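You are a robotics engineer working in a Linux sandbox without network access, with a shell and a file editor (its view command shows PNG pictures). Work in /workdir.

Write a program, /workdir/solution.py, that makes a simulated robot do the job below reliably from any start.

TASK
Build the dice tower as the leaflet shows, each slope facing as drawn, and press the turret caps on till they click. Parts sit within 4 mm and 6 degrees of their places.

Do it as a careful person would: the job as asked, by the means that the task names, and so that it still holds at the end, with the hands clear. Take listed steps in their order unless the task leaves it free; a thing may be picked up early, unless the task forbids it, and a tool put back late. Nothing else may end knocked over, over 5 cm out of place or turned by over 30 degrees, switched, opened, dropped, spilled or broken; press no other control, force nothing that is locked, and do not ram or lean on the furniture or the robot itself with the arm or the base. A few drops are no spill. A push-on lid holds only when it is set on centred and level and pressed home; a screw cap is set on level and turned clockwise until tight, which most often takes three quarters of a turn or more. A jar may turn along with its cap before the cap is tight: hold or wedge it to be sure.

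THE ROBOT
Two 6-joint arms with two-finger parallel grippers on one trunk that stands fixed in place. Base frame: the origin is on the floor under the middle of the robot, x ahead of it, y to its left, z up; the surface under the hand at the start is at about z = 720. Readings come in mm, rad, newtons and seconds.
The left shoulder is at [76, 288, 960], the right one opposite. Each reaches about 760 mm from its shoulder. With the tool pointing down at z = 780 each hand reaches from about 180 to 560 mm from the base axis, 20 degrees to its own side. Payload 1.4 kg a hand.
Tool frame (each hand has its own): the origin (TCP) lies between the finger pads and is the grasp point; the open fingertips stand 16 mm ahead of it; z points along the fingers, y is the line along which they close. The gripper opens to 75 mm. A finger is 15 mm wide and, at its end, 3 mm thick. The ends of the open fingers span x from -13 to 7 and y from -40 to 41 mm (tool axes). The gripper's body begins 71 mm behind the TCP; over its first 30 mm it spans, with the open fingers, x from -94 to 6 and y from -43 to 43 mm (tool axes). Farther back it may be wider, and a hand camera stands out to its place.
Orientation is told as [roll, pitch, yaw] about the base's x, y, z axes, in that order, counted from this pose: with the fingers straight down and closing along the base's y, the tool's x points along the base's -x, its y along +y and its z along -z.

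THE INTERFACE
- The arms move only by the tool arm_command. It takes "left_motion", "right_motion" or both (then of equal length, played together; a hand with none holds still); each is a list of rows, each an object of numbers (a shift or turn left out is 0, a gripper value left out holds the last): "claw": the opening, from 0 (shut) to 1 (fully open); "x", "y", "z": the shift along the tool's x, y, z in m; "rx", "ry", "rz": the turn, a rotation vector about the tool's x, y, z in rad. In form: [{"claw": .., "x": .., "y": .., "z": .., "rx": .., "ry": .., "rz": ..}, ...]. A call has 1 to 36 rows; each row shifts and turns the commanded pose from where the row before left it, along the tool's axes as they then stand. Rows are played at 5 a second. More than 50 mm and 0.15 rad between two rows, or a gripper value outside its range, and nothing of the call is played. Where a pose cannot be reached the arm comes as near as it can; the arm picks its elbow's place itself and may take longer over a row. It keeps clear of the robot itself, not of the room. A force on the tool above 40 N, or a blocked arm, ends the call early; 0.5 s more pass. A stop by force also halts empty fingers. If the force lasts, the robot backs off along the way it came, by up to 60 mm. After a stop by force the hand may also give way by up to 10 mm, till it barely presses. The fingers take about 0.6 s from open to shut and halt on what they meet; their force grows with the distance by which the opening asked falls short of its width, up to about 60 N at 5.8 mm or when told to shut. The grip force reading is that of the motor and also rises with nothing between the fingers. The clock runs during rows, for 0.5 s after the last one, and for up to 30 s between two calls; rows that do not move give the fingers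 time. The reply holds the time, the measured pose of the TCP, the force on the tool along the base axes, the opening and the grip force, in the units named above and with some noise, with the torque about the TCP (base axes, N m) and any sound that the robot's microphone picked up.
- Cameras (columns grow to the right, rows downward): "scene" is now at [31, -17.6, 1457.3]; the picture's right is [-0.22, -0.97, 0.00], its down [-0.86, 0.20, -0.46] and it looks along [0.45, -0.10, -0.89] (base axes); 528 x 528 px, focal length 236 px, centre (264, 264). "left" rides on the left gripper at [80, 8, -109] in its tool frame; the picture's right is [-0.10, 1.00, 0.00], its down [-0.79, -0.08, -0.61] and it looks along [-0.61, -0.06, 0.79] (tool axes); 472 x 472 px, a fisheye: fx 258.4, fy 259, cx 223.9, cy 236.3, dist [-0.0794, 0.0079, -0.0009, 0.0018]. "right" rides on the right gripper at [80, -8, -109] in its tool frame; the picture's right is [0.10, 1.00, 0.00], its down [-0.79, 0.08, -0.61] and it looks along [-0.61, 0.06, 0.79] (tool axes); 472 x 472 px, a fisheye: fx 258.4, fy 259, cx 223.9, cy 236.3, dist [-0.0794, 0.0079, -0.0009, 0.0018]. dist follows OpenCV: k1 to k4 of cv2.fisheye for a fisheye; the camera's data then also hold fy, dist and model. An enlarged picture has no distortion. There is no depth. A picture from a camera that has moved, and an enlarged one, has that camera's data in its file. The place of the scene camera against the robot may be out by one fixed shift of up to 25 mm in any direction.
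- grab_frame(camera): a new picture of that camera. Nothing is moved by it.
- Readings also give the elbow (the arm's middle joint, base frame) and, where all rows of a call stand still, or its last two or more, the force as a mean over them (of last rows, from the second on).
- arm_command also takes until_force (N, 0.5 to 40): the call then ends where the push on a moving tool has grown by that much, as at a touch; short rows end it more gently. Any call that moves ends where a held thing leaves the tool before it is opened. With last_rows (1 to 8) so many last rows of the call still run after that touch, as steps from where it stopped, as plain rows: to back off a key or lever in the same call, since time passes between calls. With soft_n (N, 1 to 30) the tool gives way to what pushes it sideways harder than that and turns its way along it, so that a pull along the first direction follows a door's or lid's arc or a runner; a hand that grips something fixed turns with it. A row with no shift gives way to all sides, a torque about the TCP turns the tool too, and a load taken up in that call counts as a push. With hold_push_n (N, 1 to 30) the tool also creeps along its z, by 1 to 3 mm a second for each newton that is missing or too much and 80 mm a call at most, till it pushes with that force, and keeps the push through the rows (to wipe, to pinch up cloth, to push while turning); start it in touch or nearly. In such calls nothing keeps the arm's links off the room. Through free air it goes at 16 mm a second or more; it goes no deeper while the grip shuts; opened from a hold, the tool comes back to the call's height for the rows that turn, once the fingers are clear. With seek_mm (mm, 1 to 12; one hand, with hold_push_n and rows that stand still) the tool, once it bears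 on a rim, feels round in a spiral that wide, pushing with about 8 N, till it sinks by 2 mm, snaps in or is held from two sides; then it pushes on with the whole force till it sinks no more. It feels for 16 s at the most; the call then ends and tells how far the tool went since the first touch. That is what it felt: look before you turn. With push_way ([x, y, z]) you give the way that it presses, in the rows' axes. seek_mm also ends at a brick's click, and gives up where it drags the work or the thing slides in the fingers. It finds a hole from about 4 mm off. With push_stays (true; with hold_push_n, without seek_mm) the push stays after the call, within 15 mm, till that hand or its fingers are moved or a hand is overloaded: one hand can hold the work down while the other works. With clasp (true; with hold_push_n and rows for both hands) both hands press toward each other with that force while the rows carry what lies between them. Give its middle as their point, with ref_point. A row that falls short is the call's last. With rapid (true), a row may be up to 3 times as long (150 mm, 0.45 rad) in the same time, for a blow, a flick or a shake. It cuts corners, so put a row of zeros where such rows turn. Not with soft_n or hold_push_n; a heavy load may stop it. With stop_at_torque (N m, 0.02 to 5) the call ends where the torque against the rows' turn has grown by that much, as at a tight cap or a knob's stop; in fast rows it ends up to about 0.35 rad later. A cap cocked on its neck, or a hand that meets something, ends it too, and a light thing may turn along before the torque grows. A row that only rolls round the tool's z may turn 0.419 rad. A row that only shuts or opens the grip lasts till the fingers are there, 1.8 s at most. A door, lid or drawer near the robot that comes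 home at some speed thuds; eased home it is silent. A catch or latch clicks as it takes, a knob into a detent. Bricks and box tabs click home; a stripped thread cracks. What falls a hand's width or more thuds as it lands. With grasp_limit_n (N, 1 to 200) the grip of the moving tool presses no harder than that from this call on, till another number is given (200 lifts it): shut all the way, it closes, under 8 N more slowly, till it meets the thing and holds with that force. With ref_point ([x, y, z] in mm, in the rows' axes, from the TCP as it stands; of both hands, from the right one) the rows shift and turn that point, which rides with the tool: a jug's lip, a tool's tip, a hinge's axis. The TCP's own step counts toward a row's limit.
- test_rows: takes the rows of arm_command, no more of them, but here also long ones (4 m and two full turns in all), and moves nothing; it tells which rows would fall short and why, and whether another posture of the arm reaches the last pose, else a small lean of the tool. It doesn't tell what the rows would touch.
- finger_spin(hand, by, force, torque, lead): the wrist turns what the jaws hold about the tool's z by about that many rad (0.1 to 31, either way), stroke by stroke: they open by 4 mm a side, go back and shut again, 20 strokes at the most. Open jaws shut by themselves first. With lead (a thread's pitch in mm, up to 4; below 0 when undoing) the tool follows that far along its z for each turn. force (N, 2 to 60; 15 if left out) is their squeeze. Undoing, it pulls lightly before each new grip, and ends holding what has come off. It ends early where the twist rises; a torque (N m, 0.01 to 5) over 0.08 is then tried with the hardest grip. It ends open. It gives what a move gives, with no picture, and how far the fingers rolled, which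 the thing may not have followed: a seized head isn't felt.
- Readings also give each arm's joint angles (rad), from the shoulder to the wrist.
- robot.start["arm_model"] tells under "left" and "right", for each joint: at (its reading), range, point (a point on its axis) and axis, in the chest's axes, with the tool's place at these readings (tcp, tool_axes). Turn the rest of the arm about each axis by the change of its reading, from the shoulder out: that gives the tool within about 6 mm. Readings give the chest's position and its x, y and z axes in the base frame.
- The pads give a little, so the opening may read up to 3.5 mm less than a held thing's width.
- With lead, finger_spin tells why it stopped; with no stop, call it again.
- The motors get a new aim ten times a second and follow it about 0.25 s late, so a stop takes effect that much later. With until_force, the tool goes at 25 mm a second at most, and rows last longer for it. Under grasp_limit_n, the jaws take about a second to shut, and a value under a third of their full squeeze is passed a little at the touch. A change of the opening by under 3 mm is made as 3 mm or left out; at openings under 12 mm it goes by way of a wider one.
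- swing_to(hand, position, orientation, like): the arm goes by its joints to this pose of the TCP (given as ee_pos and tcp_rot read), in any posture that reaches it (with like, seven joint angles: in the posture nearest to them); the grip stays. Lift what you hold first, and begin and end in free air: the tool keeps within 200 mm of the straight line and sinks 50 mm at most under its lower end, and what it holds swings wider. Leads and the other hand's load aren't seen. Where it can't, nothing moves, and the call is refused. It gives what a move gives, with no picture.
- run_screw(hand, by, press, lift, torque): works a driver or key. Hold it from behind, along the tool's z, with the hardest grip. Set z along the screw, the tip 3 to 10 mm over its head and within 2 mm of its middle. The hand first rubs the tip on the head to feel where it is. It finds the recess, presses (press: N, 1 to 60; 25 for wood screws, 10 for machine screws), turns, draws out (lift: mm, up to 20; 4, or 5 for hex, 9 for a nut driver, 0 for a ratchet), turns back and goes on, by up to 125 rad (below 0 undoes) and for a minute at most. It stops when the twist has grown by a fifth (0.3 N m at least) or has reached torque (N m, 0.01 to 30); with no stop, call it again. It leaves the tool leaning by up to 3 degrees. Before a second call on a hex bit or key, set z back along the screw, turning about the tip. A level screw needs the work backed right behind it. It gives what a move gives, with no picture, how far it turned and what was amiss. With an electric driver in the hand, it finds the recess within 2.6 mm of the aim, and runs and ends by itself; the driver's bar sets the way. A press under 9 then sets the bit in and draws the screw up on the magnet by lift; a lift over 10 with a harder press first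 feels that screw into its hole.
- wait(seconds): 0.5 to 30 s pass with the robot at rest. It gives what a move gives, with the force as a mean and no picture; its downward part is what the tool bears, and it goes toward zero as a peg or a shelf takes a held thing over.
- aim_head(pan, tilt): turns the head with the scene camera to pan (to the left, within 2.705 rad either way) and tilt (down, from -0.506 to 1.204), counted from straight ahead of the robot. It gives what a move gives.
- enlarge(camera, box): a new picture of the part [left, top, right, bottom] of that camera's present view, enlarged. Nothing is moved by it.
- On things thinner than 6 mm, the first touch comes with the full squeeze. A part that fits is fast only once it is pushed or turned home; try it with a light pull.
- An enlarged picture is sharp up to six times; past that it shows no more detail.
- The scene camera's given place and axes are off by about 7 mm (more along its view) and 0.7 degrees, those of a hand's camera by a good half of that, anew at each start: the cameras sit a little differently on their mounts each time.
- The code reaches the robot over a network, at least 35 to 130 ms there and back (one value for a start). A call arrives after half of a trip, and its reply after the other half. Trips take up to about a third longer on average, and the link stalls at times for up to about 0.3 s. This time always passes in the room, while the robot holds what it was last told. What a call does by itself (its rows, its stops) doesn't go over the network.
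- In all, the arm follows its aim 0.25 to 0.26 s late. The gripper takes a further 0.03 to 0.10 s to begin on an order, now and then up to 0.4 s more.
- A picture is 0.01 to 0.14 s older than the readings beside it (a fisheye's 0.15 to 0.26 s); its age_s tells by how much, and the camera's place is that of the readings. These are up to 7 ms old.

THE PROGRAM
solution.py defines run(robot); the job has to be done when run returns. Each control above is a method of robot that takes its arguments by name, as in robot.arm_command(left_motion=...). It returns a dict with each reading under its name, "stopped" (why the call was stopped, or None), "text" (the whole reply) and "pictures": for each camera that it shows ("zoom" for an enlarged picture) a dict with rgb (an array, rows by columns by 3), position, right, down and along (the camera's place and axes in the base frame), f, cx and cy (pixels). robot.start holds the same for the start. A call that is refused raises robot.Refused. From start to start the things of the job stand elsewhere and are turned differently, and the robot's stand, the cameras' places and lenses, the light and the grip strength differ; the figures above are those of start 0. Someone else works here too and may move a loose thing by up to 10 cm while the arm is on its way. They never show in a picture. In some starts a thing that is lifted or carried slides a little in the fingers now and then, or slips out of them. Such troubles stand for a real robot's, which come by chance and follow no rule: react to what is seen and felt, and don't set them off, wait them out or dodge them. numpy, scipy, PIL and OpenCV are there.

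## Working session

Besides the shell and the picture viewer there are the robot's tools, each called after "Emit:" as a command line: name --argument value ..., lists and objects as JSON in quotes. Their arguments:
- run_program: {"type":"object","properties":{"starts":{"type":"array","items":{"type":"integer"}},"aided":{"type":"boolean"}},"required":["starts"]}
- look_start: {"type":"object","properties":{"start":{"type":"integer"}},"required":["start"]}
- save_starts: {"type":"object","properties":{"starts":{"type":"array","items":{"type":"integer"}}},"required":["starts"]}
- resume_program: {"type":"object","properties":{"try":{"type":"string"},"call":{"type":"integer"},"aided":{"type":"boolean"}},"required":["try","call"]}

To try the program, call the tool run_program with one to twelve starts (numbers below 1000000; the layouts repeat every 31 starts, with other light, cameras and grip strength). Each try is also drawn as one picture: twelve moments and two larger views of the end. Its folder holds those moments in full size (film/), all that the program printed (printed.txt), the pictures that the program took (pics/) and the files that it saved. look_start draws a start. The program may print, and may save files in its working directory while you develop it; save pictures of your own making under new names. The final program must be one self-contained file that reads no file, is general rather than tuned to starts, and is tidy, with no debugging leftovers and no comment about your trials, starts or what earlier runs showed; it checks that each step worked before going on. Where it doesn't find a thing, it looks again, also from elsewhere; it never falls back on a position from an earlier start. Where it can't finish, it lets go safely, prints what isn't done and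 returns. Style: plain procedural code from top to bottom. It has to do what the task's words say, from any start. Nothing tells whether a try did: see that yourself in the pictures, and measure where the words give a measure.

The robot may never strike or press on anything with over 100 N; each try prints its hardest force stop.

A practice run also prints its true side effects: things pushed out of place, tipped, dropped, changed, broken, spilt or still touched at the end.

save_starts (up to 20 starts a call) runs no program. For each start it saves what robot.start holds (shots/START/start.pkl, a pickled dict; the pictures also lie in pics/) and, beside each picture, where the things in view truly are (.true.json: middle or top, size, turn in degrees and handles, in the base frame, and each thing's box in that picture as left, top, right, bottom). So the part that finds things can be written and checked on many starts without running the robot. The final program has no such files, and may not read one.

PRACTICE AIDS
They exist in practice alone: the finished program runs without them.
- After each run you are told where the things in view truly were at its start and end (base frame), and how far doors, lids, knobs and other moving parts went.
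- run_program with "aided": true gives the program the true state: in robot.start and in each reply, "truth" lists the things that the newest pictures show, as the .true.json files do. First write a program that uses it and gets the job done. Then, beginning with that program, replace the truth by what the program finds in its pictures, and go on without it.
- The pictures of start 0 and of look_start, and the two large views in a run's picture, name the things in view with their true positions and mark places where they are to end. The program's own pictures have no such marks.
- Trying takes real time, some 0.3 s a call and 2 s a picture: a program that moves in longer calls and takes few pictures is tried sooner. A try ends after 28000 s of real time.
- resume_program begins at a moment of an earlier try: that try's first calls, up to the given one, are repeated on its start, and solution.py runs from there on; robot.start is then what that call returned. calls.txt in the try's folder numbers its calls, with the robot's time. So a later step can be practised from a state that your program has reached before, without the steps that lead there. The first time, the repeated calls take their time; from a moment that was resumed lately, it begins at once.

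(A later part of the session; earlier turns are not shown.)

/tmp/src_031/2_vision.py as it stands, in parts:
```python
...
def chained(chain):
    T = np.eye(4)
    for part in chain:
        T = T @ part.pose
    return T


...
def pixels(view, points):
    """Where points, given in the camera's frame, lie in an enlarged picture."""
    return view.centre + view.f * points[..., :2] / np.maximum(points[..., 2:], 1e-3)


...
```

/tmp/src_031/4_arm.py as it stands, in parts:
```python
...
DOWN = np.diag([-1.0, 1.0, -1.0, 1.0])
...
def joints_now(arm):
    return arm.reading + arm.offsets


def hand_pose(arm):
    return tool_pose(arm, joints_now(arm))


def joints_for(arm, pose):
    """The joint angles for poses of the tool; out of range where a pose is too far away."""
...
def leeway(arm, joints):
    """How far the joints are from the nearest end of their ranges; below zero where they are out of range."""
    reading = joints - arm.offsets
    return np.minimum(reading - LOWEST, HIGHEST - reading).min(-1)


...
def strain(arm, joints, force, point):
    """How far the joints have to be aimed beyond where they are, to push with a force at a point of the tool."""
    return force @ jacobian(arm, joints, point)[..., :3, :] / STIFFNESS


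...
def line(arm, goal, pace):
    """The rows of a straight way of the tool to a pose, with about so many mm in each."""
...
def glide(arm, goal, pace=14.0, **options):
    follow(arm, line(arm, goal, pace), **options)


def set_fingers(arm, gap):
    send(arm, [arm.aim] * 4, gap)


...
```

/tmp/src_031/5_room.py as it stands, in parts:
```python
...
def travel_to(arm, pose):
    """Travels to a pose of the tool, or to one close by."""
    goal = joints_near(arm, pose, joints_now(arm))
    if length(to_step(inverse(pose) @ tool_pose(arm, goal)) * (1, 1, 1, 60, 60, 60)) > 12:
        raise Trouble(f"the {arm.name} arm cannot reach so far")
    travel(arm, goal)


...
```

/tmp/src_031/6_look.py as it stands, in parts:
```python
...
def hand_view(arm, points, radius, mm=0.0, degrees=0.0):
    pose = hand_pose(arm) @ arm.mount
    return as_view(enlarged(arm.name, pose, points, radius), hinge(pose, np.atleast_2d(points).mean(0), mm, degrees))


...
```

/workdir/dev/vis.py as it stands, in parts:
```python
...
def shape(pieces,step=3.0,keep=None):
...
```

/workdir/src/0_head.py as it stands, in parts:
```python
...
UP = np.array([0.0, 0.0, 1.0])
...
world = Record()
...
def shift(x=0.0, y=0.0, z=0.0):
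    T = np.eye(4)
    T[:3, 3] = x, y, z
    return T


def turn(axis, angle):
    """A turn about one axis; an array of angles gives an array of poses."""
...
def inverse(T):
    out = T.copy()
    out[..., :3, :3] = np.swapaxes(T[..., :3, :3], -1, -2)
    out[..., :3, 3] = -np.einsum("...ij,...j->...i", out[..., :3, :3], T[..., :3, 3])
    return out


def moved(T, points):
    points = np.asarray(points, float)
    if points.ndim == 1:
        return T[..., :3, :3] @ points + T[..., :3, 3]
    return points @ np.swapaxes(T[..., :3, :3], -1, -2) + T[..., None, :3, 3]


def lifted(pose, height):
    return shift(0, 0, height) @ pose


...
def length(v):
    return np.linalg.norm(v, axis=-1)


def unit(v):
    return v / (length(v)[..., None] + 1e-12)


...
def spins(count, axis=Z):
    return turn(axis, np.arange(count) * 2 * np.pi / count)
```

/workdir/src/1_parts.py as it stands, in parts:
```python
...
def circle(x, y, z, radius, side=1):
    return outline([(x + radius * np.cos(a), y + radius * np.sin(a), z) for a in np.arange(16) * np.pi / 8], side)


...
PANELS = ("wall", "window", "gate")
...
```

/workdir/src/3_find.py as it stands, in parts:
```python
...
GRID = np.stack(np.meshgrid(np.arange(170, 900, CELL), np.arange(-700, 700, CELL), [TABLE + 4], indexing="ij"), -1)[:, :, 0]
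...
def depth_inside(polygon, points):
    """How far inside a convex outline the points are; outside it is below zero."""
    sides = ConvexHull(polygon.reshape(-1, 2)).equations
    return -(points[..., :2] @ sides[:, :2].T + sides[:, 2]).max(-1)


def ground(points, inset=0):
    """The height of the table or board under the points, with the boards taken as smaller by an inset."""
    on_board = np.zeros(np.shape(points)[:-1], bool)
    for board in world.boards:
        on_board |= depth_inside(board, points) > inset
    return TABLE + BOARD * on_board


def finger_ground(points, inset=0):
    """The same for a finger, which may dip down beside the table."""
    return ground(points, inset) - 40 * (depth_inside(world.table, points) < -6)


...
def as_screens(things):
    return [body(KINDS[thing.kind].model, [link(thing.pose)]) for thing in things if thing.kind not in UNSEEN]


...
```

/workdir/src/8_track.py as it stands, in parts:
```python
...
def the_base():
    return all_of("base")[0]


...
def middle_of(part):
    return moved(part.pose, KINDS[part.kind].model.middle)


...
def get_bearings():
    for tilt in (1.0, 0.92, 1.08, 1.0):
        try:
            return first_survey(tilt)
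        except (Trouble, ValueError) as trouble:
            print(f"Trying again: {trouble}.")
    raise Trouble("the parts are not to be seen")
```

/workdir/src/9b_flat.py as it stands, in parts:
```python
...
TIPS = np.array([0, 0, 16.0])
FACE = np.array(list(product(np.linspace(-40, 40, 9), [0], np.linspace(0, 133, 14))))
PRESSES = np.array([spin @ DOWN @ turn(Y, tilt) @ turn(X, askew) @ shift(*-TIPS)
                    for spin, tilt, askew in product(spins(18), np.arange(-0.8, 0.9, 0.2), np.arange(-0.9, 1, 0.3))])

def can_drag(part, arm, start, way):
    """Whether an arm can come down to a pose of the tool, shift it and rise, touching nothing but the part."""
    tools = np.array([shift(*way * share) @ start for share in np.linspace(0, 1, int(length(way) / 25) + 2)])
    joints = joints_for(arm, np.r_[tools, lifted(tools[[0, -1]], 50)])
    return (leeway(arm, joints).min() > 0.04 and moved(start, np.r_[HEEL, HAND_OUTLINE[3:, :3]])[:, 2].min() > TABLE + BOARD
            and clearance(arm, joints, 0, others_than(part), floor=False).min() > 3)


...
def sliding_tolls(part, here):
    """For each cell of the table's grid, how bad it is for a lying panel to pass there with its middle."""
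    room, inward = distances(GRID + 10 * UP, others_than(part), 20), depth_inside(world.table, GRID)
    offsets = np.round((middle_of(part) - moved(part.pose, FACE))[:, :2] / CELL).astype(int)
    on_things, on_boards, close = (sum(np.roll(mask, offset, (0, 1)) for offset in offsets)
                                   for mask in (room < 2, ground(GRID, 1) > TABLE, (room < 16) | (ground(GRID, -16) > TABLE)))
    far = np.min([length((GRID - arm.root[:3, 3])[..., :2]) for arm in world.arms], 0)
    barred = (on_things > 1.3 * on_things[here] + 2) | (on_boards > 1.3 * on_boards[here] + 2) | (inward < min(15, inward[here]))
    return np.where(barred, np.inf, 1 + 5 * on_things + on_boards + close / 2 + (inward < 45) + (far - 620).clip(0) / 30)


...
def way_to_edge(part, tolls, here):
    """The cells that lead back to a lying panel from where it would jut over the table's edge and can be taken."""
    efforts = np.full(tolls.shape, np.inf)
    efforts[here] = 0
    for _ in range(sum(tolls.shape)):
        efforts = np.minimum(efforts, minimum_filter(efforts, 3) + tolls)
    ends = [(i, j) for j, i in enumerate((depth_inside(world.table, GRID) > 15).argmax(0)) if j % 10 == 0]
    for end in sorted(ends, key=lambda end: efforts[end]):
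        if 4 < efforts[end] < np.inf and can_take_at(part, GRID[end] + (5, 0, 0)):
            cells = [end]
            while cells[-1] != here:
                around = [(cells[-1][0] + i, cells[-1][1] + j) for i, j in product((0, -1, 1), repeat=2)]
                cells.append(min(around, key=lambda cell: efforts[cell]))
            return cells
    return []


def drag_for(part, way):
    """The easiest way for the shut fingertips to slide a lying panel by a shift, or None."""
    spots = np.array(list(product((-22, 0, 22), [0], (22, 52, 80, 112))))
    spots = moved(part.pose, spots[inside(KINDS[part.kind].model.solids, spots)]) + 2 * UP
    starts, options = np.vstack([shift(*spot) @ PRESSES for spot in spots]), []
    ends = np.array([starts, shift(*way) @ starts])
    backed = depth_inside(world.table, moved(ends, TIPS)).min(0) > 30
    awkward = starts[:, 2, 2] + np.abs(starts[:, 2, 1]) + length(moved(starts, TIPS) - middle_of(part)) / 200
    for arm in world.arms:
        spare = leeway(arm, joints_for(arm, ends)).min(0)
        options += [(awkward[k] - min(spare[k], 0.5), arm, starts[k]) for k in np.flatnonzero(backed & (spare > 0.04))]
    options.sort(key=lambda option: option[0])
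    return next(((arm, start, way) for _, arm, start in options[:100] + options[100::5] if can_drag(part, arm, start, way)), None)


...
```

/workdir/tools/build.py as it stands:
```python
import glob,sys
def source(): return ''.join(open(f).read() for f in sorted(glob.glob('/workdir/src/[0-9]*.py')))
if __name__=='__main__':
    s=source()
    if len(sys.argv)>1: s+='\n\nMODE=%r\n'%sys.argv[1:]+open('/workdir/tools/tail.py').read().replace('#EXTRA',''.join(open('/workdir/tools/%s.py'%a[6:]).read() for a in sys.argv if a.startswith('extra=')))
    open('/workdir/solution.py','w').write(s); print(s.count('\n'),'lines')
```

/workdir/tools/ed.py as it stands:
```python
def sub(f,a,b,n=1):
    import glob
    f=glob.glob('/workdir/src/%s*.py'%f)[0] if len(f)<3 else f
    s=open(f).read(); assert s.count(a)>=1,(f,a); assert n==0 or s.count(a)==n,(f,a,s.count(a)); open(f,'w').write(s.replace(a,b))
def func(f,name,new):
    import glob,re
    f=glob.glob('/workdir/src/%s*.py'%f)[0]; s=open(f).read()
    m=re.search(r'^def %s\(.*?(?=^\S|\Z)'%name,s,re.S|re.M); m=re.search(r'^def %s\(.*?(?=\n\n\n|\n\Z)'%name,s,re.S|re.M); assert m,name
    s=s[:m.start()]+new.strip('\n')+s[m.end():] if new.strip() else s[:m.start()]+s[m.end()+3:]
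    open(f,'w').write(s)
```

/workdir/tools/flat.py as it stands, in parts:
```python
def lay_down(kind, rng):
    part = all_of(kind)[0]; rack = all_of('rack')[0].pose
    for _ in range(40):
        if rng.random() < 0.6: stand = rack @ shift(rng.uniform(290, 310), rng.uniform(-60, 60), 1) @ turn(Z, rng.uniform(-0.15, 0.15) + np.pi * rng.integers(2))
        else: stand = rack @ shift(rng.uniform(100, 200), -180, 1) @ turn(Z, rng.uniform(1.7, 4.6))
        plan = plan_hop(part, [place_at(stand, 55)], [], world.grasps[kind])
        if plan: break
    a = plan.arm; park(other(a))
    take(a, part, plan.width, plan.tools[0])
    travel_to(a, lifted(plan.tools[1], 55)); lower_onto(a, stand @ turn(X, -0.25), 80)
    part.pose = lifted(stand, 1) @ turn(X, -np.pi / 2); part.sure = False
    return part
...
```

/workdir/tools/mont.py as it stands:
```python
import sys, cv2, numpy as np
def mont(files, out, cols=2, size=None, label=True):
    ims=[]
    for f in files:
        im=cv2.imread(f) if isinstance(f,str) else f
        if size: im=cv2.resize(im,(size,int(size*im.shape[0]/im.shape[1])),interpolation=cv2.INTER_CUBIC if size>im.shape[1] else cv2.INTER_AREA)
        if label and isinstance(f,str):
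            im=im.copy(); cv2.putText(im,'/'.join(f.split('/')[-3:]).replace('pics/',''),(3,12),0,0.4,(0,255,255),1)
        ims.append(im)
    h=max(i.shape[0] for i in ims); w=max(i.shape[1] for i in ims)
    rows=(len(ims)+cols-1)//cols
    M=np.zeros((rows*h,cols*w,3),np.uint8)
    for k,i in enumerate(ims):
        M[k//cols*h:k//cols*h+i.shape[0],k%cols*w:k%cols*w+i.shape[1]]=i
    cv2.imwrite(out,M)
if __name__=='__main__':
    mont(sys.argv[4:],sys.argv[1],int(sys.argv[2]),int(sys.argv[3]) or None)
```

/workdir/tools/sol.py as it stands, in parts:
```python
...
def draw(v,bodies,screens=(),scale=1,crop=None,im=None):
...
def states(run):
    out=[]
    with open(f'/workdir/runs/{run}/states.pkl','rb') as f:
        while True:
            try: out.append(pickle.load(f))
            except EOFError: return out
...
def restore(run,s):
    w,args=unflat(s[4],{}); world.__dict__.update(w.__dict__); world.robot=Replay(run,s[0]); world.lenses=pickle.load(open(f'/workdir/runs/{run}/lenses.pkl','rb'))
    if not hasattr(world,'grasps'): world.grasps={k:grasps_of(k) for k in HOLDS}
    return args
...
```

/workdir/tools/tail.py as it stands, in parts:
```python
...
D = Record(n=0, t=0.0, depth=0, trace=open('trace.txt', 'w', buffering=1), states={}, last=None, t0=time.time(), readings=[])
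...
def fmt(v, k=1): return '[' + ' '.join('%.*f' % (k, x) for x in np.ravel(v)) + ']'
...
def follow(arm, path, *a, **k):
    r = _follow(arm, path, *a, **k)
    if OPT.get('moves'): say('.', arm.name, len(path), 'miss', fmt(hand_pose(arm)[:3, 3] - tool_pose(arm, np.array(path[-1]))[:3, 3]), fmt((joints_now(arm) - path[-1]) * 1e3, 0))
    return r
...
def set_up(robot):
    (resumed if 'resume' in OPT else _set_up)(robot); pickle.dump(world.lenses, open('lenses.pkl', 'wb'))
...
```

```bash
cd /workdir; cat tools/s | head -5; f(){ awk -v a=$2 -v b=$3 '$1>=a && $1<=b' runs/$1/trace.txt | grep -v "route\|plan_hop None" | sed 's/  */ /g' | cut -c1-170; }; f 045_start21 144 159; echo; f 045_start22 67 95; echo; f 045_start20 73 85
```

```text
#!/bin/bash
/workdir/tools/show $1 $2 $3 400 | sed 's/look_at_work .* \([0-9]*\/[0-9]*\) d /work \1 d /' | grep -v "set_fing\|back_off" | cut -c1-${4:-160}
 144 326.0 = plan_hop right grasp[23 1 47 23] T[295 -658 726 55] place[296 -603 722 -149] T[295 -658 726 55] 1 q[-1.30 1.16 1.36 0.64 -0.96 -0.18][-1.30 1.16 1.36 0.64 -0
 144 326.0 drag gate@[593 -548 722 -149 90] right T[643 -601 735 46] 
 145 338.5 = set_fingers 0.0 -> 0.0
 146 344.0 . right 19 miss [-3.4 0.8 -8.1] [-0 14 -8 15 5 -2]
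 148 344.8 = look_at_part True q 0.78 [1.3 -1.5 3.4][-0.9 -0.1 -0.0] tilt 89.2 vs truth [1.3 -0.3 4.3]
 149 347.1 . right 3 miss [1.2 -1.0 2.9] [-0 3 -17 12 -0 -2]
 150 348.8 . right 1 miss [0.8 -0.6 0.7] [-0 -2 5 -9 -1 -3]
 150 348.8 = line_up 2.04 in 1
 151 350.8 . right 3 miss [2.9 -3.0 6.4] [-1 -9 4 -15 3 2]
 153 361.8 . right 45 miss [5.3 1.1 3.4] [2 -2 -2 -8 -26 -2]
 154 363.7 . right 2 miss [7.0 3.7 3.2] [7 -2 -8 9 -28 4]
 155 365.5 . right 2 miss [8.5 6.2 3.2] [9 -2 -2 1 -38 11]
 155 365.5 let_go right 50 
 156 367.1 . right 1 miss [1.8 1.3 1.0] [1 -1 -2 3 -11 -1]
 157 369.5 = set_fingers 13.0 -> 12.7
 158 371.8 . right 4 miss [1.8 -1.8 1.5] [1 2 -9 2 1 3]
 159 371.8 = look_at_part False q 0.19 [0.0 0.0 0.0][0.0 0.0 0.0] tilt 90.0 vs truth [-298.3 -51.6 0.0]
 159 371.8 look_closely gate@[295 -601 722 -149 90] 

 67 150.4 = plan_hop right grasp[26 0 28 22] T[272 -628 727 54] place[298 -595 722 -169] T[272 -628 727 54] 1 q[-1.35 1.03 1.68 0.40 -0.94 0.04][-1.35 1.03 1.68 0.40 -0.9
 67 150.4 drag gate@[647 -299 722 -169 90] right T[632 -381 737 34] 
 68 162.5 = set_fingers 0.0 -> 0.0
 69 166.5 . right 13 miss [-2.2 0.2 -6.9] [0 9 9 -9 4 3]
 71 167.3 = look_at_part True q 0.94 [-0.4 0.5 0.5][-0.6 -0.2 0.0] tilt 89.4 vs truth [13.4 17.7 1.2]
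 72 169.4 . right 3 miss [-1.9 -0.8 -2.3] [-1 1 5 -1 1 -2]
 73 171.0 . right 1 miss [1.0 -0.8 0.5] [-1 -0 0 -5 -0 -1]
 73 171.0 = line_up 1.90 in 1
 74 172.8 . right 2 miss [2.6 -0.6 5.2] [-0 -10 3 -7 0 0]
 75 175.7 . right 8 miss [3.9 3.7 4.3] [3 -7 2 -10 -16 1]
 76 177.5 . right 2 miss [4.7 6.3 3.9] [8 -5 1 -11 -13 5]
 77 179.2 . right 2 miss [5.1 6.7 4.5] [9 -7 4 -14 -11 6]
 77 179.2 let_go right 50 
 78 180.8 . right 1 miss [1.1 1.3 1.0] [2 -0 -3 0 -3 2]
 79 182.3 = set_fingers 13.0 -> 13.0
 80 184.5 . right 4 miss [2.1 0.2 1.4] [1 2 -6 -3 -1 1]
 81 184.5 = look_at_part True q 0.95 [1.6 5.6 1.0][-0.8 -0.3 -0.2] tilt 89.2 vs truth [13.7 16.7 1.9]
 81 184.5 = plan_hop right grasp[27 -0 29 19] T[271 -632 726 57] place[298 -595 722 -169] T[271 -632 726 57] 1 q[-1.35 1.25 1.25 0.94 -0.97 -0.24][-1.35 1.25 1.25 0.94 -0
 81 184.5 drag gate@[663 -339 722 -169 90] right T[688 -413 735 46] 
 82 195.6 = set_fingers 0.0 -> 0.0
 83 197.6 . right 3 miss [-0.9 1.4 -1.6] [3 2 -2 7 2 -4]
 85 198.3 = look_at_part True q 0.89 [0.4 0.8 1.2][-0.8 -0.3 -0.0] tilt 89.2 vs truth [14.0 17.5 2.2]
 86 200.5 . right 3 miss [1.2 -0.5 1.0] [-1 2 -5 0 -1 3]
 86 200.5 = line_up 1.70 in 0
 87 202.6 . right 3 miss [4.4 0.2 6.2] [1 -6 -4 -10 -1 2]
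 89 217.5 . right 65 miss [12.5 9.1 2.8] [16 6 -7 5 -54 6]
 90 219.7 . right 4 miss [12.5 10.9 3.3] [18 4 -7 14 -54 10]
 91 221.6 . right 3 miss [13.7 13.4 3.3] [20 6 -11 27 -59 11]
 91 221.6 let_go right 50 
 92 223.2 . right 1 miss [2.8 1.5 1.0] [4 -1 1 -3 -9 1]
 93 224.5 = set_fingers 13.0 -> 12.8
 94 226.7 . right 4 miss [2.6 -3.2 1.4] [2 4 -10 -6 -2 4]
 95 226.7 = look_at_part False q 0.21 [0.0 0.0 0.0][0.0 0.0 0.0] tilt 90.0 vs truth [-353.8 -234.1 0.0]
 95 226.7 look_closely gate@[295 -590 722 -169 90] 

 73 178.2 = plan_hop right grasp[-30 1 118 24] T[252 -709 726 53] place[346 -624 722 120] T[252 -709 726 53] 1 q[-1.41 1.26 1.11 0.82 -0.92 -0.26][-1.41 1.26 1.11 0.82 -0
 73 178.2 take right window@[346 -624 722 120 90] 23.61 T[252 -709 726 53] 
 74 181.4 = set_fingers 43.6 -> 43.2
 75 187.6 . right 23 miss [-0.2 -3.4 1.8] [-0 -2 -9 -4 3 4]
 77 188.4 = look_at_part True q 0.85 [0.9 -2.6 0.7][-0.5 0.6 -0.2] tilt 89.2 vs truth [-7.2 -0.2 1.6]
 77 188.4 = line_up 2.09 in 0
 78 191.3 . right 6 miss [-16.0 -20.0 21.9] [-39 -51 -10 7 15 9]
 79 191.3 = look_at_part True q 0.76 [0.9 0.9 -1.9][0.1 0.3 0.2] tilt 89.0 vs truth [-6.2 0.4 -0.0]
 80 193.1 . right 1 miss [-13.6 -21.3 23.6] [-39 -50 -11 -1 -3 10]
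 81 194.7 . right 1 miss [-13.4 -20.7 23.5] [-37 -48 -16 8 -2 -1]
 82 196.3 . right 1 miss [-12.7 -20.6 23.6] [-36 -51 -9 -0 -2 4]
 83 197.9 . right 1 miss [-12.2 -20.3 23.3] [-35 -47 -15 5 -4 2]
 83 197.9 = line_up 30.42 in 4
 83 197.9 RAISE take Trouble('something keeps the hand from the window') 
 83 197.9 back_off left 
 83 197.9 back_off right 
 84 199.4 = set_fingers 50.9 -> 50.6
 85 201.4 . right 2 miss [0.8 4.3 -5.6] [3 7 13 -7 -1 3]
 85 201.4 look_closely window@[348 -626 721 120 89] 
```

```bash
cd /workdir; grep "vs truth" runs/045_start22/trace.txt | head -3 | cut -c1-150; grep "calibrate_arms" runs/045_start2[0-3]/trace.txt runs/031_start2[0-3]/trace.txt; cd tools; cat > t8.py <<'E'
from sol import *
run='045_start20'; ims=[]
for n in (77,79):
    s=[s for s in states(run) if s[0]==n-1 and s[2]=='look_at_part'][0]; arm,part,*_=restore(run,s)
    v=hand_view(arm,middle_of(part),100)
    im=draw(v,as_screens([part]),scale=1.5)
    H=world.table[:,0]; P=np.vstack([np.linspace(a,b,200) for a,b in zip(H,np.roll(H,-1,0))]); P=np.c_[P,np.full(len(P),720.)]
    L=moved(inverse(chained(v.chain)),P); 
    for u in pixels(v,L[L[:,2]>20]): cv2.circle(im,tuple((u*1.5).astype(int).tolist()),2,(0,0,255),-1)
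    ims.append(im)
print(H)
ims.append(cv2.imread(sorted(glob.glob(f'/workdir/runs/{run}/film/*'))[7]))
mont(ims,'/workdir/v/a.png',3,520)
E
python3 t8.py
```

```text
  51  121.3  = look_at_part True q 0.71 [0.6 -3.0 -0.6][-0.5 -0.4 0.0] tilt 0.6 vs truth [13.2 14.3 -0.1]
  54  125.6  = look_at_part True q 0.75 [-0.4 0.1 0.6][-0.0 0.0 0.0] tilt 0.6 vs truth [12.9 14.4 0.5]
  58  131.4  = find_in_fingers True q 0.75 grip [90.8 0.4 85.4 0.0 -139.6 0.1] vs truth [13.6 14.4 -0.1]
runs/045_start20/trace.txt:  44  118.8  = calibrate_arms [3 9 -1 26 -20 -21] [-6 6 -5 20 -10 27]
runs/045_start21/trace.txt:  52  128.3  = calibrate_arms [-110 11 5 9 6 -75] [-48 1 -2 11 17 35]
runs/045_start21/trace.txt:  76  164.0   RAISE calibrate_arms Trouble('the sightings of the base do not agree') 
runs/045_start21/trace.txt: 117  269.7  = calibrate_arms [18 5 7 35 13 2] [8 -2 1 11 13 7]
runs/045_start22/trace.txt:  41  102.5  = calibrate_arms [44 13 -8 69 5 -21] [35 -1 -3 -33 12 17]
runs/045_start23/trace.txt:  43  115.4  = calibrate_arms [12 12 -10 32 -56 10] [20 3 -6 -39 -19 -45]
runs/031_start20/trace.txt:  44  118.8  = calibrate_arms [3 8 -2 26 -20 -21] [-6 7 -6 20 -11 26]
runs/031_start21/trace.txt:  43  109.0  = calibrate_arms [18 2 12 31 13 2] [13 -3 6 9 14 3]
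runs/031_start22/trace.txt:  41  102.8  = calibrate_arms [44 11 -5 69 5 -20] [36 -0 -3 -33 12 18]
runs/031_start23/trace.txt:  41  104.0  = calibrate_arms [12 10 -6 31 -56 11] [20 -0 -2 -40 -20 -38]
[[ 898.  496.]
 [ 434.  496.]
 [ 210.  492.]
 [ 210. -700.]
 [ 898. -700.]]
```

View /workdir/v/a.png

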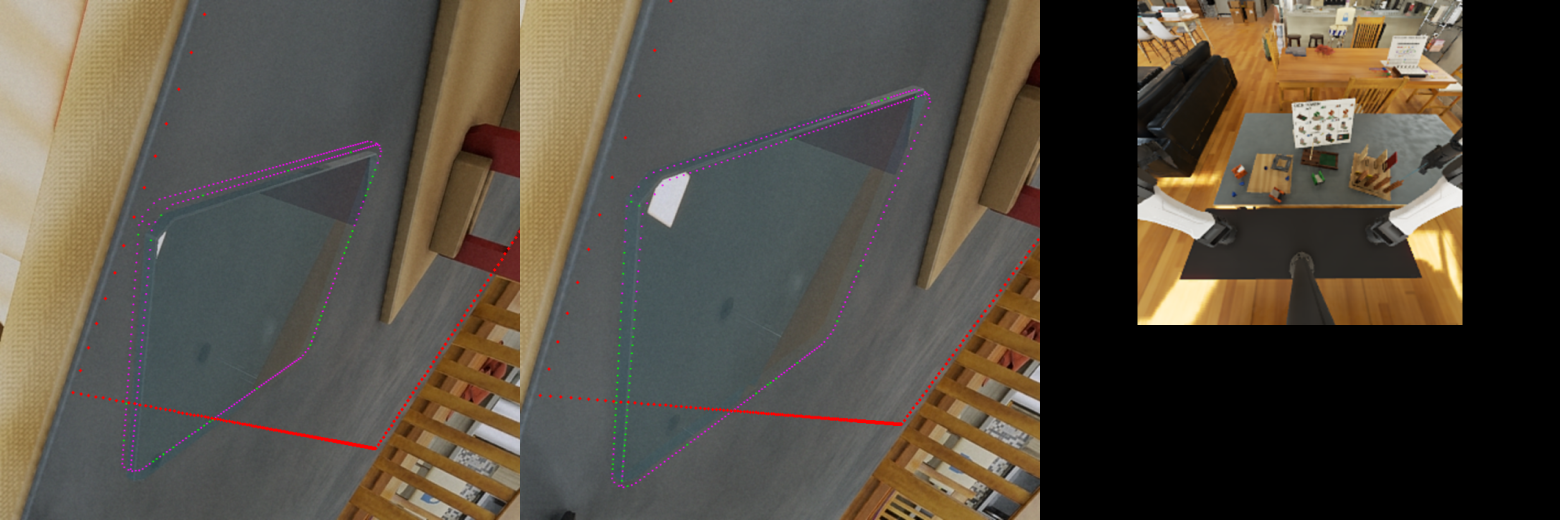

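```bash
cd /workdir; cat > /tmp/e.py <<'E'
import sys; sys.path.insert(0,'/workdir/tools')
from ed import *
func('3','finger_ground','''def finger_ground(points, inset=0):
    """The same for a finger, which may dip down beside the table. The table goes on where the grid ends."""
    return ground(points, inset) - 40 * (depth_inside(world.table, points.clip(-680, 680)) < -9)
''')
E
python3 /tmp/e.py; cat > tools/dragt.py <<'E'
def _run(robot):
    set_up(robot); get_bearings(); world.site = the_base().pose
    part = [p for p in world.things if p.kind in PANELS and not p.racked][0]
    arm = world.arms[1]
    def true():
        hand_view(arm, middle_of(part), 60)
        return min((np.array(t['centre']) for t in D.truth if t.get('name') == 'wall panel'), key=lambda c: c[2])
    t0 = None
    for tilt, askew, gap, force in TESTS:
        set_fingers(arm, gap)
        way = np.array([40.0, 0, 0]) * (1 if middle_of(part)[0] < 375 else -1)
        S = [shift(*middle_of(part) + 2 * UP) @ spin @ DOWN @ turn(Y, tilt) @ turn(X, askew) @ shift(*-TIPS) for spin in spins(24)]
        S = [s for s in sorted(S, key=lambda s: -leeway(arm, joints_for(arm, s))) if can_drag(part, arm, s, way)]
        if not S: print(tilt, askew, 'no'); continue
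        start = lifted(S[0], abs(S[0][2, 1]) * gap / 2)
        travel_to(arm, lifted(start, 25))
        if t0 is None: t0 = true()
        glide(arm, lifted(start, -2), 5, free=False)
        p0 = moved(hand_pose(arm), TIPS)
        path = np.array(line(arm, shift(*way) @ start, 7))
        follow(arm, path, strain(arm, path, 0.4 * force * unit(way) - force * UP, TIPS), free=False)
        p1 = moved(hand_pose(arm), TIPS); F = D.last['right_contact_force']
        follow(arm, [joints_now(arm)], free=False); glide(arm, lifted(hand_pose(arm), 25), free=False)
        t1 = true(); print(tilt, askew, gap, force, 'hand', fmt(p1 - p0, 0), 'panel', fmt(t1 - t0, 0), 'z %.0f' % p1[2])
        part.pose = shift(*t1 - t0) @ part.pose; t0 = t1
TESTS = [(0, 0, 0, 3.5), (0.3, 0, 0, 3.5), (0.6, 0, 0, 3.5), (0.8, 0, 0, 3.5), (-0.3, 0, 0, 3.5), (-0.6, 0, 0, 3.5), (-0.8, 0, 0, 3.5), (-0.8, 0, 0, 7), (-0.8, 0, 14, 3.5),
         (0, 0.15, 0, 3.5), (0, 0.3, 0, 3.5), (0, 0.6, 0, 3.5), (0, 0.9, 0, 3.5), (0, 0.6, 0, 7), (-0.6, 0.3, 0, 3.5)]
E
python3 tools/build.py extra=dragt resume=026_start67:68; python3 - <<'E'
import sys; sys.path.insert(0,'tools')
from sol import *
for run in ('045_start21','045_start22'):
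  for s in states(run):
    if s[2]=='drag':
        part,arm,start,way=restore(run,s); print(run,start[2,:3],moved(inverse(part.pose)@start,TIPS),way)
E
```

```text
2684 lines
045_start21 [-0.72  0.   -0.7 ] [-22.  -2.  80.] [-302.    -55.14   -0.  ]
045_start22 [-0.56  0.   -0.83] [22. -2. 80.] [ 14.15 -48.14  -0.  ]
045_start22 [-0.72  0.   -0.7 ] [-22.  -2.  80.] [-369.71 -255.66   -0.  ]
```

Emit:
resume_program --try "026_start67" --call 68 --aided true

```text
start 67: the program ran to its end; ended at 328 s after 88 calls; force stops 0; side effects: none; picture: runs/046_start67/film.png
truly, at the start (base frame, mm): dice tower base middle [589.0, -4.0, 792.0], turned 72.0 degrees; dice ramp middle [362.0, 478.0, 742.0], turned -176.0 degrees; dice chute middle [360.0, 305.0, 750.0], turned 169.0 degrees; dice chute middle [392.0, 69.0, 742.0], turned -22.0 degrees; corner post middle [343.0, -240.0, 813.0], turned -91.0 degrees; corner post middle [342.0, -295.0, 813.0], turned -91.0 degrees; corner post middle [341.0, -350.0, 813.0], turned -91.0 degrees; corner post middle [339.0, -405.0, 813.0], turned -91.0 degrees; wall panel middle [523.0, -244.0, 794.0], turned -1.0 degrees; wall panel middle [521.0, -354.0, 794.0], turned -1.0 degrees; gate panel middle [519.0, -409.0, 794.0], turned -1.0 degrees; window panel middle [522.0, -299.0, 794.0], turned -1.0 degrees; tower crown middle [553.0, 291.0, 741.0], turned 82.0 degrees; end fence middle [407.0, -281.0, 745.0], turned -91.0 degrees; turret cap middle [430.0, 350.0, 739.0], turned -30.0 degrees; turret cap middle [652.0, 184.0, 731.0], turned 51.0 degrees
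truly, at the end (base frame, mm): dice tower base middle [589.0, -4.0, 792.0], turned 72.0 degrees; dice ramp middle [362.0, 478.0, 742.0], turned -176.0 degrees; dice chute middle [360.0, 305.0, 750.0], turned 169.0 degrees; dice chute middle [392.0, 69.0, 742.0], turned -22.0 degrees; corner post middle [343.0, -240.0, 813.0], turned -91.0 degrees; corner post middle [342.0, -295.0, 813.0], turned -91.0 degrees; corner post middle [341.0, -350.0, 813.0], turned -91.0 degrees; corner post middle [339.0, -405.0, 813.0], turned -91.0 degrees; wall panel middle [360.0, -58.0, 722.0], turned 2.0 degrees; wall panel middle [521.0, -354.0, 794.0], turned -1.0 degrees; gate panel middle [519.0, -409.0, 794.0], turned -1.0 degrees; window panel middle [522.0, -299.0, 794.0], turned -1.0 degrees; tower crown middle [553.0, 291.0, 741.0], turned 82.0 degrees; end fence middle [407.0, -281.0, 745.0], turned -91.0 degrees; turret cap middle [742.0, 326.0, 731.0], turned 0.0 degrees; turret cap middle [430.0, 350.0, 739.0], turned -30.0 degrees
0 0 0 3.5 hand [44 4 -0] panel [39 3 0] z 724
0.3 0 0 3.5 hand [-42 1 -1] panel [-36 1 0] z 726
0.6 0 no
0.8 0 no
-0.3 0 0 3.5 hand [45 1 -0] panel [41 1 0] z 725
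-0.6 0 0 3.5 hand [-33 0 -0] panel [-28 0 0] z 727
-0.8 0 0 3.5 hand [40 -0 -4] panel [-1 0 0] z 725
-0.8 0 0 7 hand [38 -0 -5] panel [-2 0 0] z 724
-0.8 0 14 3.5 hand [40 -2 -4] panel [-6 -1 0] z 725
0 0.15 0 3.5 hand [48 4 -0] panel [44 3 0] z 724
0 0.3 0 3.5 hand [-36 1 -1] panel [-30 0 0] z 724
0 0.6 0 3.5 hand [-44 -6 -1] panel [-35 -2 0] z 725
0 0.9 no
0 0.6 0 7 hand [42 -2 -2] panel [39 -2 0] z 724
-0.6 0.3 0 3.5 hand [-35 3 -0] panel [-27 3 0] z 728
calls 156 sim 328.2 real 147 cpu 7
```

```bash
cd /workdir; cat > /tmp/e.py <<'E'
import sys; sys.path.insert(0,'/workdir/tools')
from ed import *
sub('9b','''PRESSES = np.array([spin @ DOWN @ turn(Y, tilt) @ turn(X, askew) @ shift(*-TIPS)
                    for spin, tilt, askew in product(spins(18), np.arange(-0.8, 0.9, 0.2), np.arange(-0.9, 1, 0.3))])''',
'''# Poses of the tool in which the rubber of the fingertips bears on the origin.
PRESSES = np.array([spin @ DOWN @ turn(Y, tilt) @ turn(X, askew) @ shift(*-TIPS)
                    for spin, tilt, askew in product(spins(24), (-0.6, -0.4, -0.2, 0, 0.3), np.arange(-0.9, 1, 0.3))
                    if np.hypot(tilt, askew) < 0.93])''')
sub('9b','(inward < min(15, inward[here]))','(inward < min(POISE, inward[here]))')
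sub('9b','GRID) > 15).argmax(0)','GRID) > POISE).argmax(0)')
sub('9b','.min(0) > 30','.min(0) > 2 * POISE')
sub('9b','''FACE = ''','''# How far inside the table's edge the middle of a panel has to stay.
POISE = 12
FACE = ''')
E
python3 /tmp/e.py; cat > tools/t6.py <<'E'
from sol import *
ims=[]
for item in sys.argv[1:]:
    run,n=item.split(':'); part=restore(run,[s for s in states(run) if s[0]==int(n) and s[2]=='plan_hop'][0])[0]
    here = np.unravel_index(length(GRID - middle_of(part)).argmin(), GRID.shape[:2])
    tolls = sliding_tolls(part, here)
    cells=way_to_edge(part,tolls,here); print(item,here,tolls[here],len(cells),cells[:1])
    im=cv2.applyColorMap((np.log(tolls.clip(1,1000))*36).astype(np.uint8),cv2.COLORMAP_JET); im[np.isinf(tolls)]=0
    for c in cells: im[c]=255
    cv2.circle(im,(int(here[1]),int(here[0])),3,(255,255,255))
    ims.append(np.ascontiguousarray(im[::-1,::-1]))
    for k in range(0, len(cells) - 1, 15):
        straight = np.linspace(cells[k], here, len(cells) - k).round().astype(int)
        way=np.r_[GRID[cells[k]][:2], ground(GRID[cells[k]]) + 2] - middle_of(part); m=drag_for(part,way)
        print(k,'%.0f %.0f'%(tolls[tuple(straight.T)].sum(), 10 + sum(tolls[cell] + 0.6 for cell in cells[k:])),way,m and m[1][2,:3])
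mont(ims,'/workdir/v/a.png',3)
E
cd tools; time python3 t6.py 045_start23:71 045_start22:81 045_start21:144
```

```text
045_start23:71 (np.int64(119), np.int64(71)) 14.0 126 [(np.int64(32), 10)]
0 inf 280 [-347.3  -245.15   -0.  ] None
15 inf 248 [-287.3  -237.15   -0.  ] None
30 inf 224 [-227.3  -237.15   -0.  ] None
45 inf 200 [-167.3  -237.15   -0.  ] None
60 inf 176 [-107.3  -237.15   -0.  ] None
75 inf 152 [ -47.3  -177.15   -0.  ] None
90 304 121 [  12.7  -141.15   -0.  ] None
105 142 82 [ 20.7  -81.15  -0.  ] None
120 40 54 [ 20.7  -21.15  -0.  ] None
045_start22:81 (np.int64(126), np.int64(74)) 1.0915177968701717 99 [(np.int64(33), 10)]
0 144 179 [-373.71 -255.66   -0.  ] [-0.56 -0.24 -0.79]
15 111 147 [-313.71 -247.66   -0.  ] [-0.56  0.   -0.83]
30 86 123 [-253.71 -247.66   -0.  ] [-0.56  0.   -0.83]
45 66 99 [-193.71 -211.66   -0.  ] [-0.56  0.   -0.83]
60 50 75 [-133.71 -151.66   -0.  ] [-0.56  0.   -0.83]
75 34 51 [-73.71 -91.66  -0.  ] [-0.56  0.   -0.83]
90 14 27 [-13.71 -31.66  -0.  ] [-0.56  0.   -0.83]
045_start21:144 (np.int64(114), np.int64(24)) 1.749111525020779 77 [(np.int64(38), 10)]
0 89 144 [-306.    -55.14   -0.  ] [-0.56 -0.47 -0.68]
15 65 111 [-246.    -47.14   -0.  ] [-0.56  0.   -0.83]
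30 50 87 [-186.    -47.14   -0.  ] [-0.56  0.   -0.83]
45 35 63 [-126.    -47.14   -0.  ] [-0.56  0.   -0.83]
60 21 39 [-66.   -31.14  -0.  ] [-0.56  0.   -0.83]
75 3 15 [-6.    4.86 -0.  ] [-0.56  0.   -0.83]
real	0m28.548s
user	0m28.405s
sys	0m0.120s
```

```bash
cd /workdir; sed -i 's/rng.random() < 0.6/rng.random() < 0.3/' tools/flat.py; python3 tools/build.py extra=flat moves=1
```

```text
2689 lines
```

Emit:
run_program --starts '[20,22,24]' --aided true

```text
start 20: the program ran to its end; ended at 247 s after 102 calls; force stops 0; side effects: none; picture: runs/047_start20/film.png
truly, at the start (base frame, mm): dice tower base middle [517.0, -134.0, 792.0], turned -101.0 degrees; dice ramp middle [368.0, -107.0, 742.0], turned 19.0 degrees; dice chute middle [412.0, 389.0, 742.0], turned 131.0 degrees; dice chute middle [262.0, 134.0, 747.0], turned -120.0 degrees; corner post middle [340.0, -341.0, 813.0], turned -110.0 degrees; corner post middle [321.0, -393.0, 813.0], turned -110.0 degrees; corner post middle [302.0, -444.0, 813.0], turned -110.0 degrees; corner post middle [283.0, -496.0, 813.0], turned -110.0 degrees; wall panel middle [509.0, -404.0, 794.0], turned -20.0 degrees; wall panel middle [471.0, -507.0, 794.0], turned -20.0 degrees; gate panel middle [451.0, -558.0, 794.0], turned -20.0 degrees; window panel middle [490.0, -455.0, 794.0], turned -20.0 degrees; tower crown middle [485.0, 126.0, 741.0], turned -13.0 degrees; end fence middle [387.0, -401.0, 745.0], turned -110.0 degrees; turret cap middle [273.0, 392.0, 731.0], turned 124.0 degrees; turret cap middle [443.0, 228.0, 743.0], turned -92.0 degrees
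truly, at the end (base frame, mm): dice tower base middle [517.0, -134.0, 792.0], turned -101.0 degrees; dice ramp middle [368.0, -107.0, 742.0], turned 19.0 degrees; dice chute middle [412.0, 389.0, 742.0], turned 131.0 degrees; dice chute middle [262.0, 134.0, 747.0], turned -120.0 degrees; corner post middle [340.0, -341.0, 813.0], turned -110.0 degrees; corner post middle [321.0, -393.0, 813.0], turned -110.0 degrees; corner post middle [302.0, -444.0, 813.0], turned -110.0 degrees; corner post middle [283.0, -496.0, 813.0], turned -110.0 degrees; wall panel middle [509.0, -404.0, 794.0], turned -20.0 degrees; wall panel middle [471.0, -507.0, 794.0], turned -20.0 degrees; gate panel middle [451.0, -558.0, 794.0], turned -20.0 degrees; window panel middle [314.0, 20.0, 727.0], turned 71.0 degrees; tower crown middle [485.0, 126.0, 741.0], turned -13.0 degrees; end fence middle [387.0, -401.0, 745.0], turned -110.0 degrees; turret cap middle [273.0, 392.0, 731.0], turned 124.0 degrees; turret cap middle [443.0, 228.0, 743.0], turned -92.0 degrees
resume at 67
69 window@[349 -629 724 120 90]  vs truth [-8.3 -0.7 2.4]
80 window@[291 -637 724 111 90]  vs truth [-8.3 -1.6 2.0]
92 window@[301 -642 761 107 63]  vs truth [-8.8 0.6 3.5]
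DONE
calls 102 sim 247.4 real 270 cpu 48

start 22: the program ran to its end; ended at 230 s after 102 calls; force stops 0; side effects: none; picture: runs/047_start22/film.png
truly, at the start (base frame, mm): dice tower base middle [560.0, 5.0, 792.0], turned 34.0 degrees; dice ramp middle [399.0, 198.0, 748.0], turned 12.0 degrees; dice chute middle [428.0, 435.0, 750.0], turned 178.0 degrees; dice chute middle [584.0, 319.0, 750.0], turned -65.0 degrees; corner post middle [338.0, -192.0, 813.0], turned -87.0 degrees; corner post middle [341.0, -247.0, 813.0], turned -87.0 degrees; corner post middle [343.0, -302.0, 813.0], turned -87.0 degrees; corner post middle [346.0, -357.0, 813.0], turned -87.0 degrees; wall panel middle [518.0, -184.0, 794.0], turned 3.0 degrees; wall panel middle [523.0, -294.0, 794.0], turned 3.0 degrees; gate panel middle [526.0, -349.0, 794.0], turned 3.0 degrees; window panel middle [521.0, -239.0, 794.0], turned 3.0 degrees; tower crown middle [476.0, 560.0, 733.0], turned 94.0 degrees; end fence middle [405.0, -229.0, 745.0], turned -87.0 degrees; turret cap middle [319.0, 113.0, 731.0], turned -173.0 degrees; turret cap middle [458.0, 290.0, 739.0], turned -176.0 degrees
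truly, at the end (base frame, mm): dice tower base middle [560.0, 5.0, 792.0], turned 34.0 degrees; dice ramp middle [399.0, 198.0, 748.0], turned 12.0 degrees; dice chute middle [428.0, 435.0, 750.0], turned 178.0 degrees; dice chute middle [584.0, 319.0, 750.0], turned -65.0 degrees; corner post middle [338.0, -192.0, 813.0], turned -87.0 degrees; corner post middle [341.0, -247.0, 813.0], turned -87.0 degrees; corner post middle [343.0, -302.0, 813.0], turned -87.0 degrees; corner post middle [346.0, -357.0, 813.0], turned -87.0 degrees; wall panel middle [518.0, -184.0, 794.0], turned 3.0 degrees; wall panel middle [523.0, -294.0, 794.0], turned 3.0 degrees; gate panel middle [346.0, -518.0, 722.0], turned -37.0 degrees; window panel middle [521.0, -239.0, 794.0], turned 3.0 degrees; tower crown middle [476.0, 560.0, 733.0], turned 94.0 degrees; end fence middle [405.0, -229.0, 745.0], turned -87.0 degrees; turret cap middle [319.0, 113.0, 731.0], turned -173.0 degrees; turret cap middle [458.0, 290.0, 739.0], turned -176.0 degrees
resume at 66
68 gate@[464 -438 723 116 90]  vs truth [13.6 9.4 0.9]
79 gate@[362 -509 723 116 90]  vs truth [15.4 4.3 1.5]
93 gate@[369 -506 765 112 66]  vs truth [14.9 6.3 1.8]
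DONE
calls 102 sim 229.5 real 259 cpu 49

start 24: the program ran to its end; ended at 341 s after 139 calls; force stops 0; side effects: none; picture: runs/047_start24/film.png
truly, at the start (base frame, mm): dice tower base middle [554.0, -61.0, 792.0], turned 14.0 degrees; dice ramp middle [334.0, -96.0, 742.0], turned 79.0 degrees; dice chute middle [473.0, 89.0, 742.0], turned -178.0 degrees; dice chute middle [374.0, 93.0, 742.0], turned 112.0 degrees; corner post middle [375.0, -218.0, 813.0], turned -104.0 degrees; corner post middle [362.0, -271.0, 813.0], turned -104.0 degrees; corner post middle [349.0, -325.0, 813.0], turned -104.0 degrees; corner post middle [336.0, -378.0, 813.0], turned -104.0 degrees; wall panel middle [550.0, -261.0, 794.0], turned -14.0 degrees; wall panel middle [524.0, -368.0, 794.0], turned -14.0 degrees; gate panel middle [511.0, -421.0, 794.0], turned -14.0 degrees; window panel middle [537.0, -314.0, 794.0], turned -14.0 degrees; tower crown middle [497.0, 228.0, 741.0], turned -92.0 degrees; end fence middle [429.0, -272.0, 745.0], turned -104.0 degrees; turret cap middle [466.0, 465.0, 731.0], turned 141.0 degrees; turret cap middle [433.0, 338.0, 739.0], turned 62.0 degrees
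truly, at the end (base frame, mm): dice tower base middle [554.0, -61.0, 792.0], turned 14.0 degrees; dice ramp middle [334.0, -96.0, 742.0], turned 79.0 degrees; dice chute middle [491.0, 98.0, 742.0], turned -169.0 degrees; dice chute middle [378.0, 101.0, 742.0], turned 114.0 degrees; corner post middle [375.0, -218.0, 813.0], turned -104.0 degrees; corner post middle [362.0, -271.0, 813.0], turned -104.0 degrees; corner post middle [349.0, -325.0, 813.0], turned -104.0 degrees; corner post middle [336.0, -378.0, 813.0], turned -104.0 degrees; wall panel middle [550.0, -261.0, 794.0], turned -14.0 degrees; wall panel middle [524.0, -368.0, 794.0], turned -14.0 degrees; gate panel middle [511.0, -421.0, 794.0], turned -14.0 degrees; window panel middle [385.0, 21.0, 722.0], turned 116.0 degrees; tower crown middle [497.0, 228.0, 741.0], turned -92.0 degrees; end fence middle [429.0, -272.0, 745.0], turned -104.0 degrees; turret cap middle [466.0, 465.0, 731.0], turned 141.0 degrees; turret cap middle [433.0, 338.0, 739.0], turned 62.0 degrees
resume at 66
68 window@[651 -382 721 -18 90]  vs truth [3.1 -3.2 -0.9]
81 window@[584 -585 722 -17 90]  vs truth [0.7 -1.5 0.0]
94 window@[442 -716 723 -17 91]  vs truth [-0.7 -3.3 0.5]
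105 window@[263 -724 723 -17 90]  vs truth [-1.8 -2.6 1.7]
117 window@[274 -728 792 -15 89]  vs truth [-3.1 -2.1 2.1]
128 window@[295 -583 813 22 90]  vs truth [-2.3 -2.8 -1.2]
the window does not stand as it was set down
calls 139 sim 341.3 real 374 cpu 75
```

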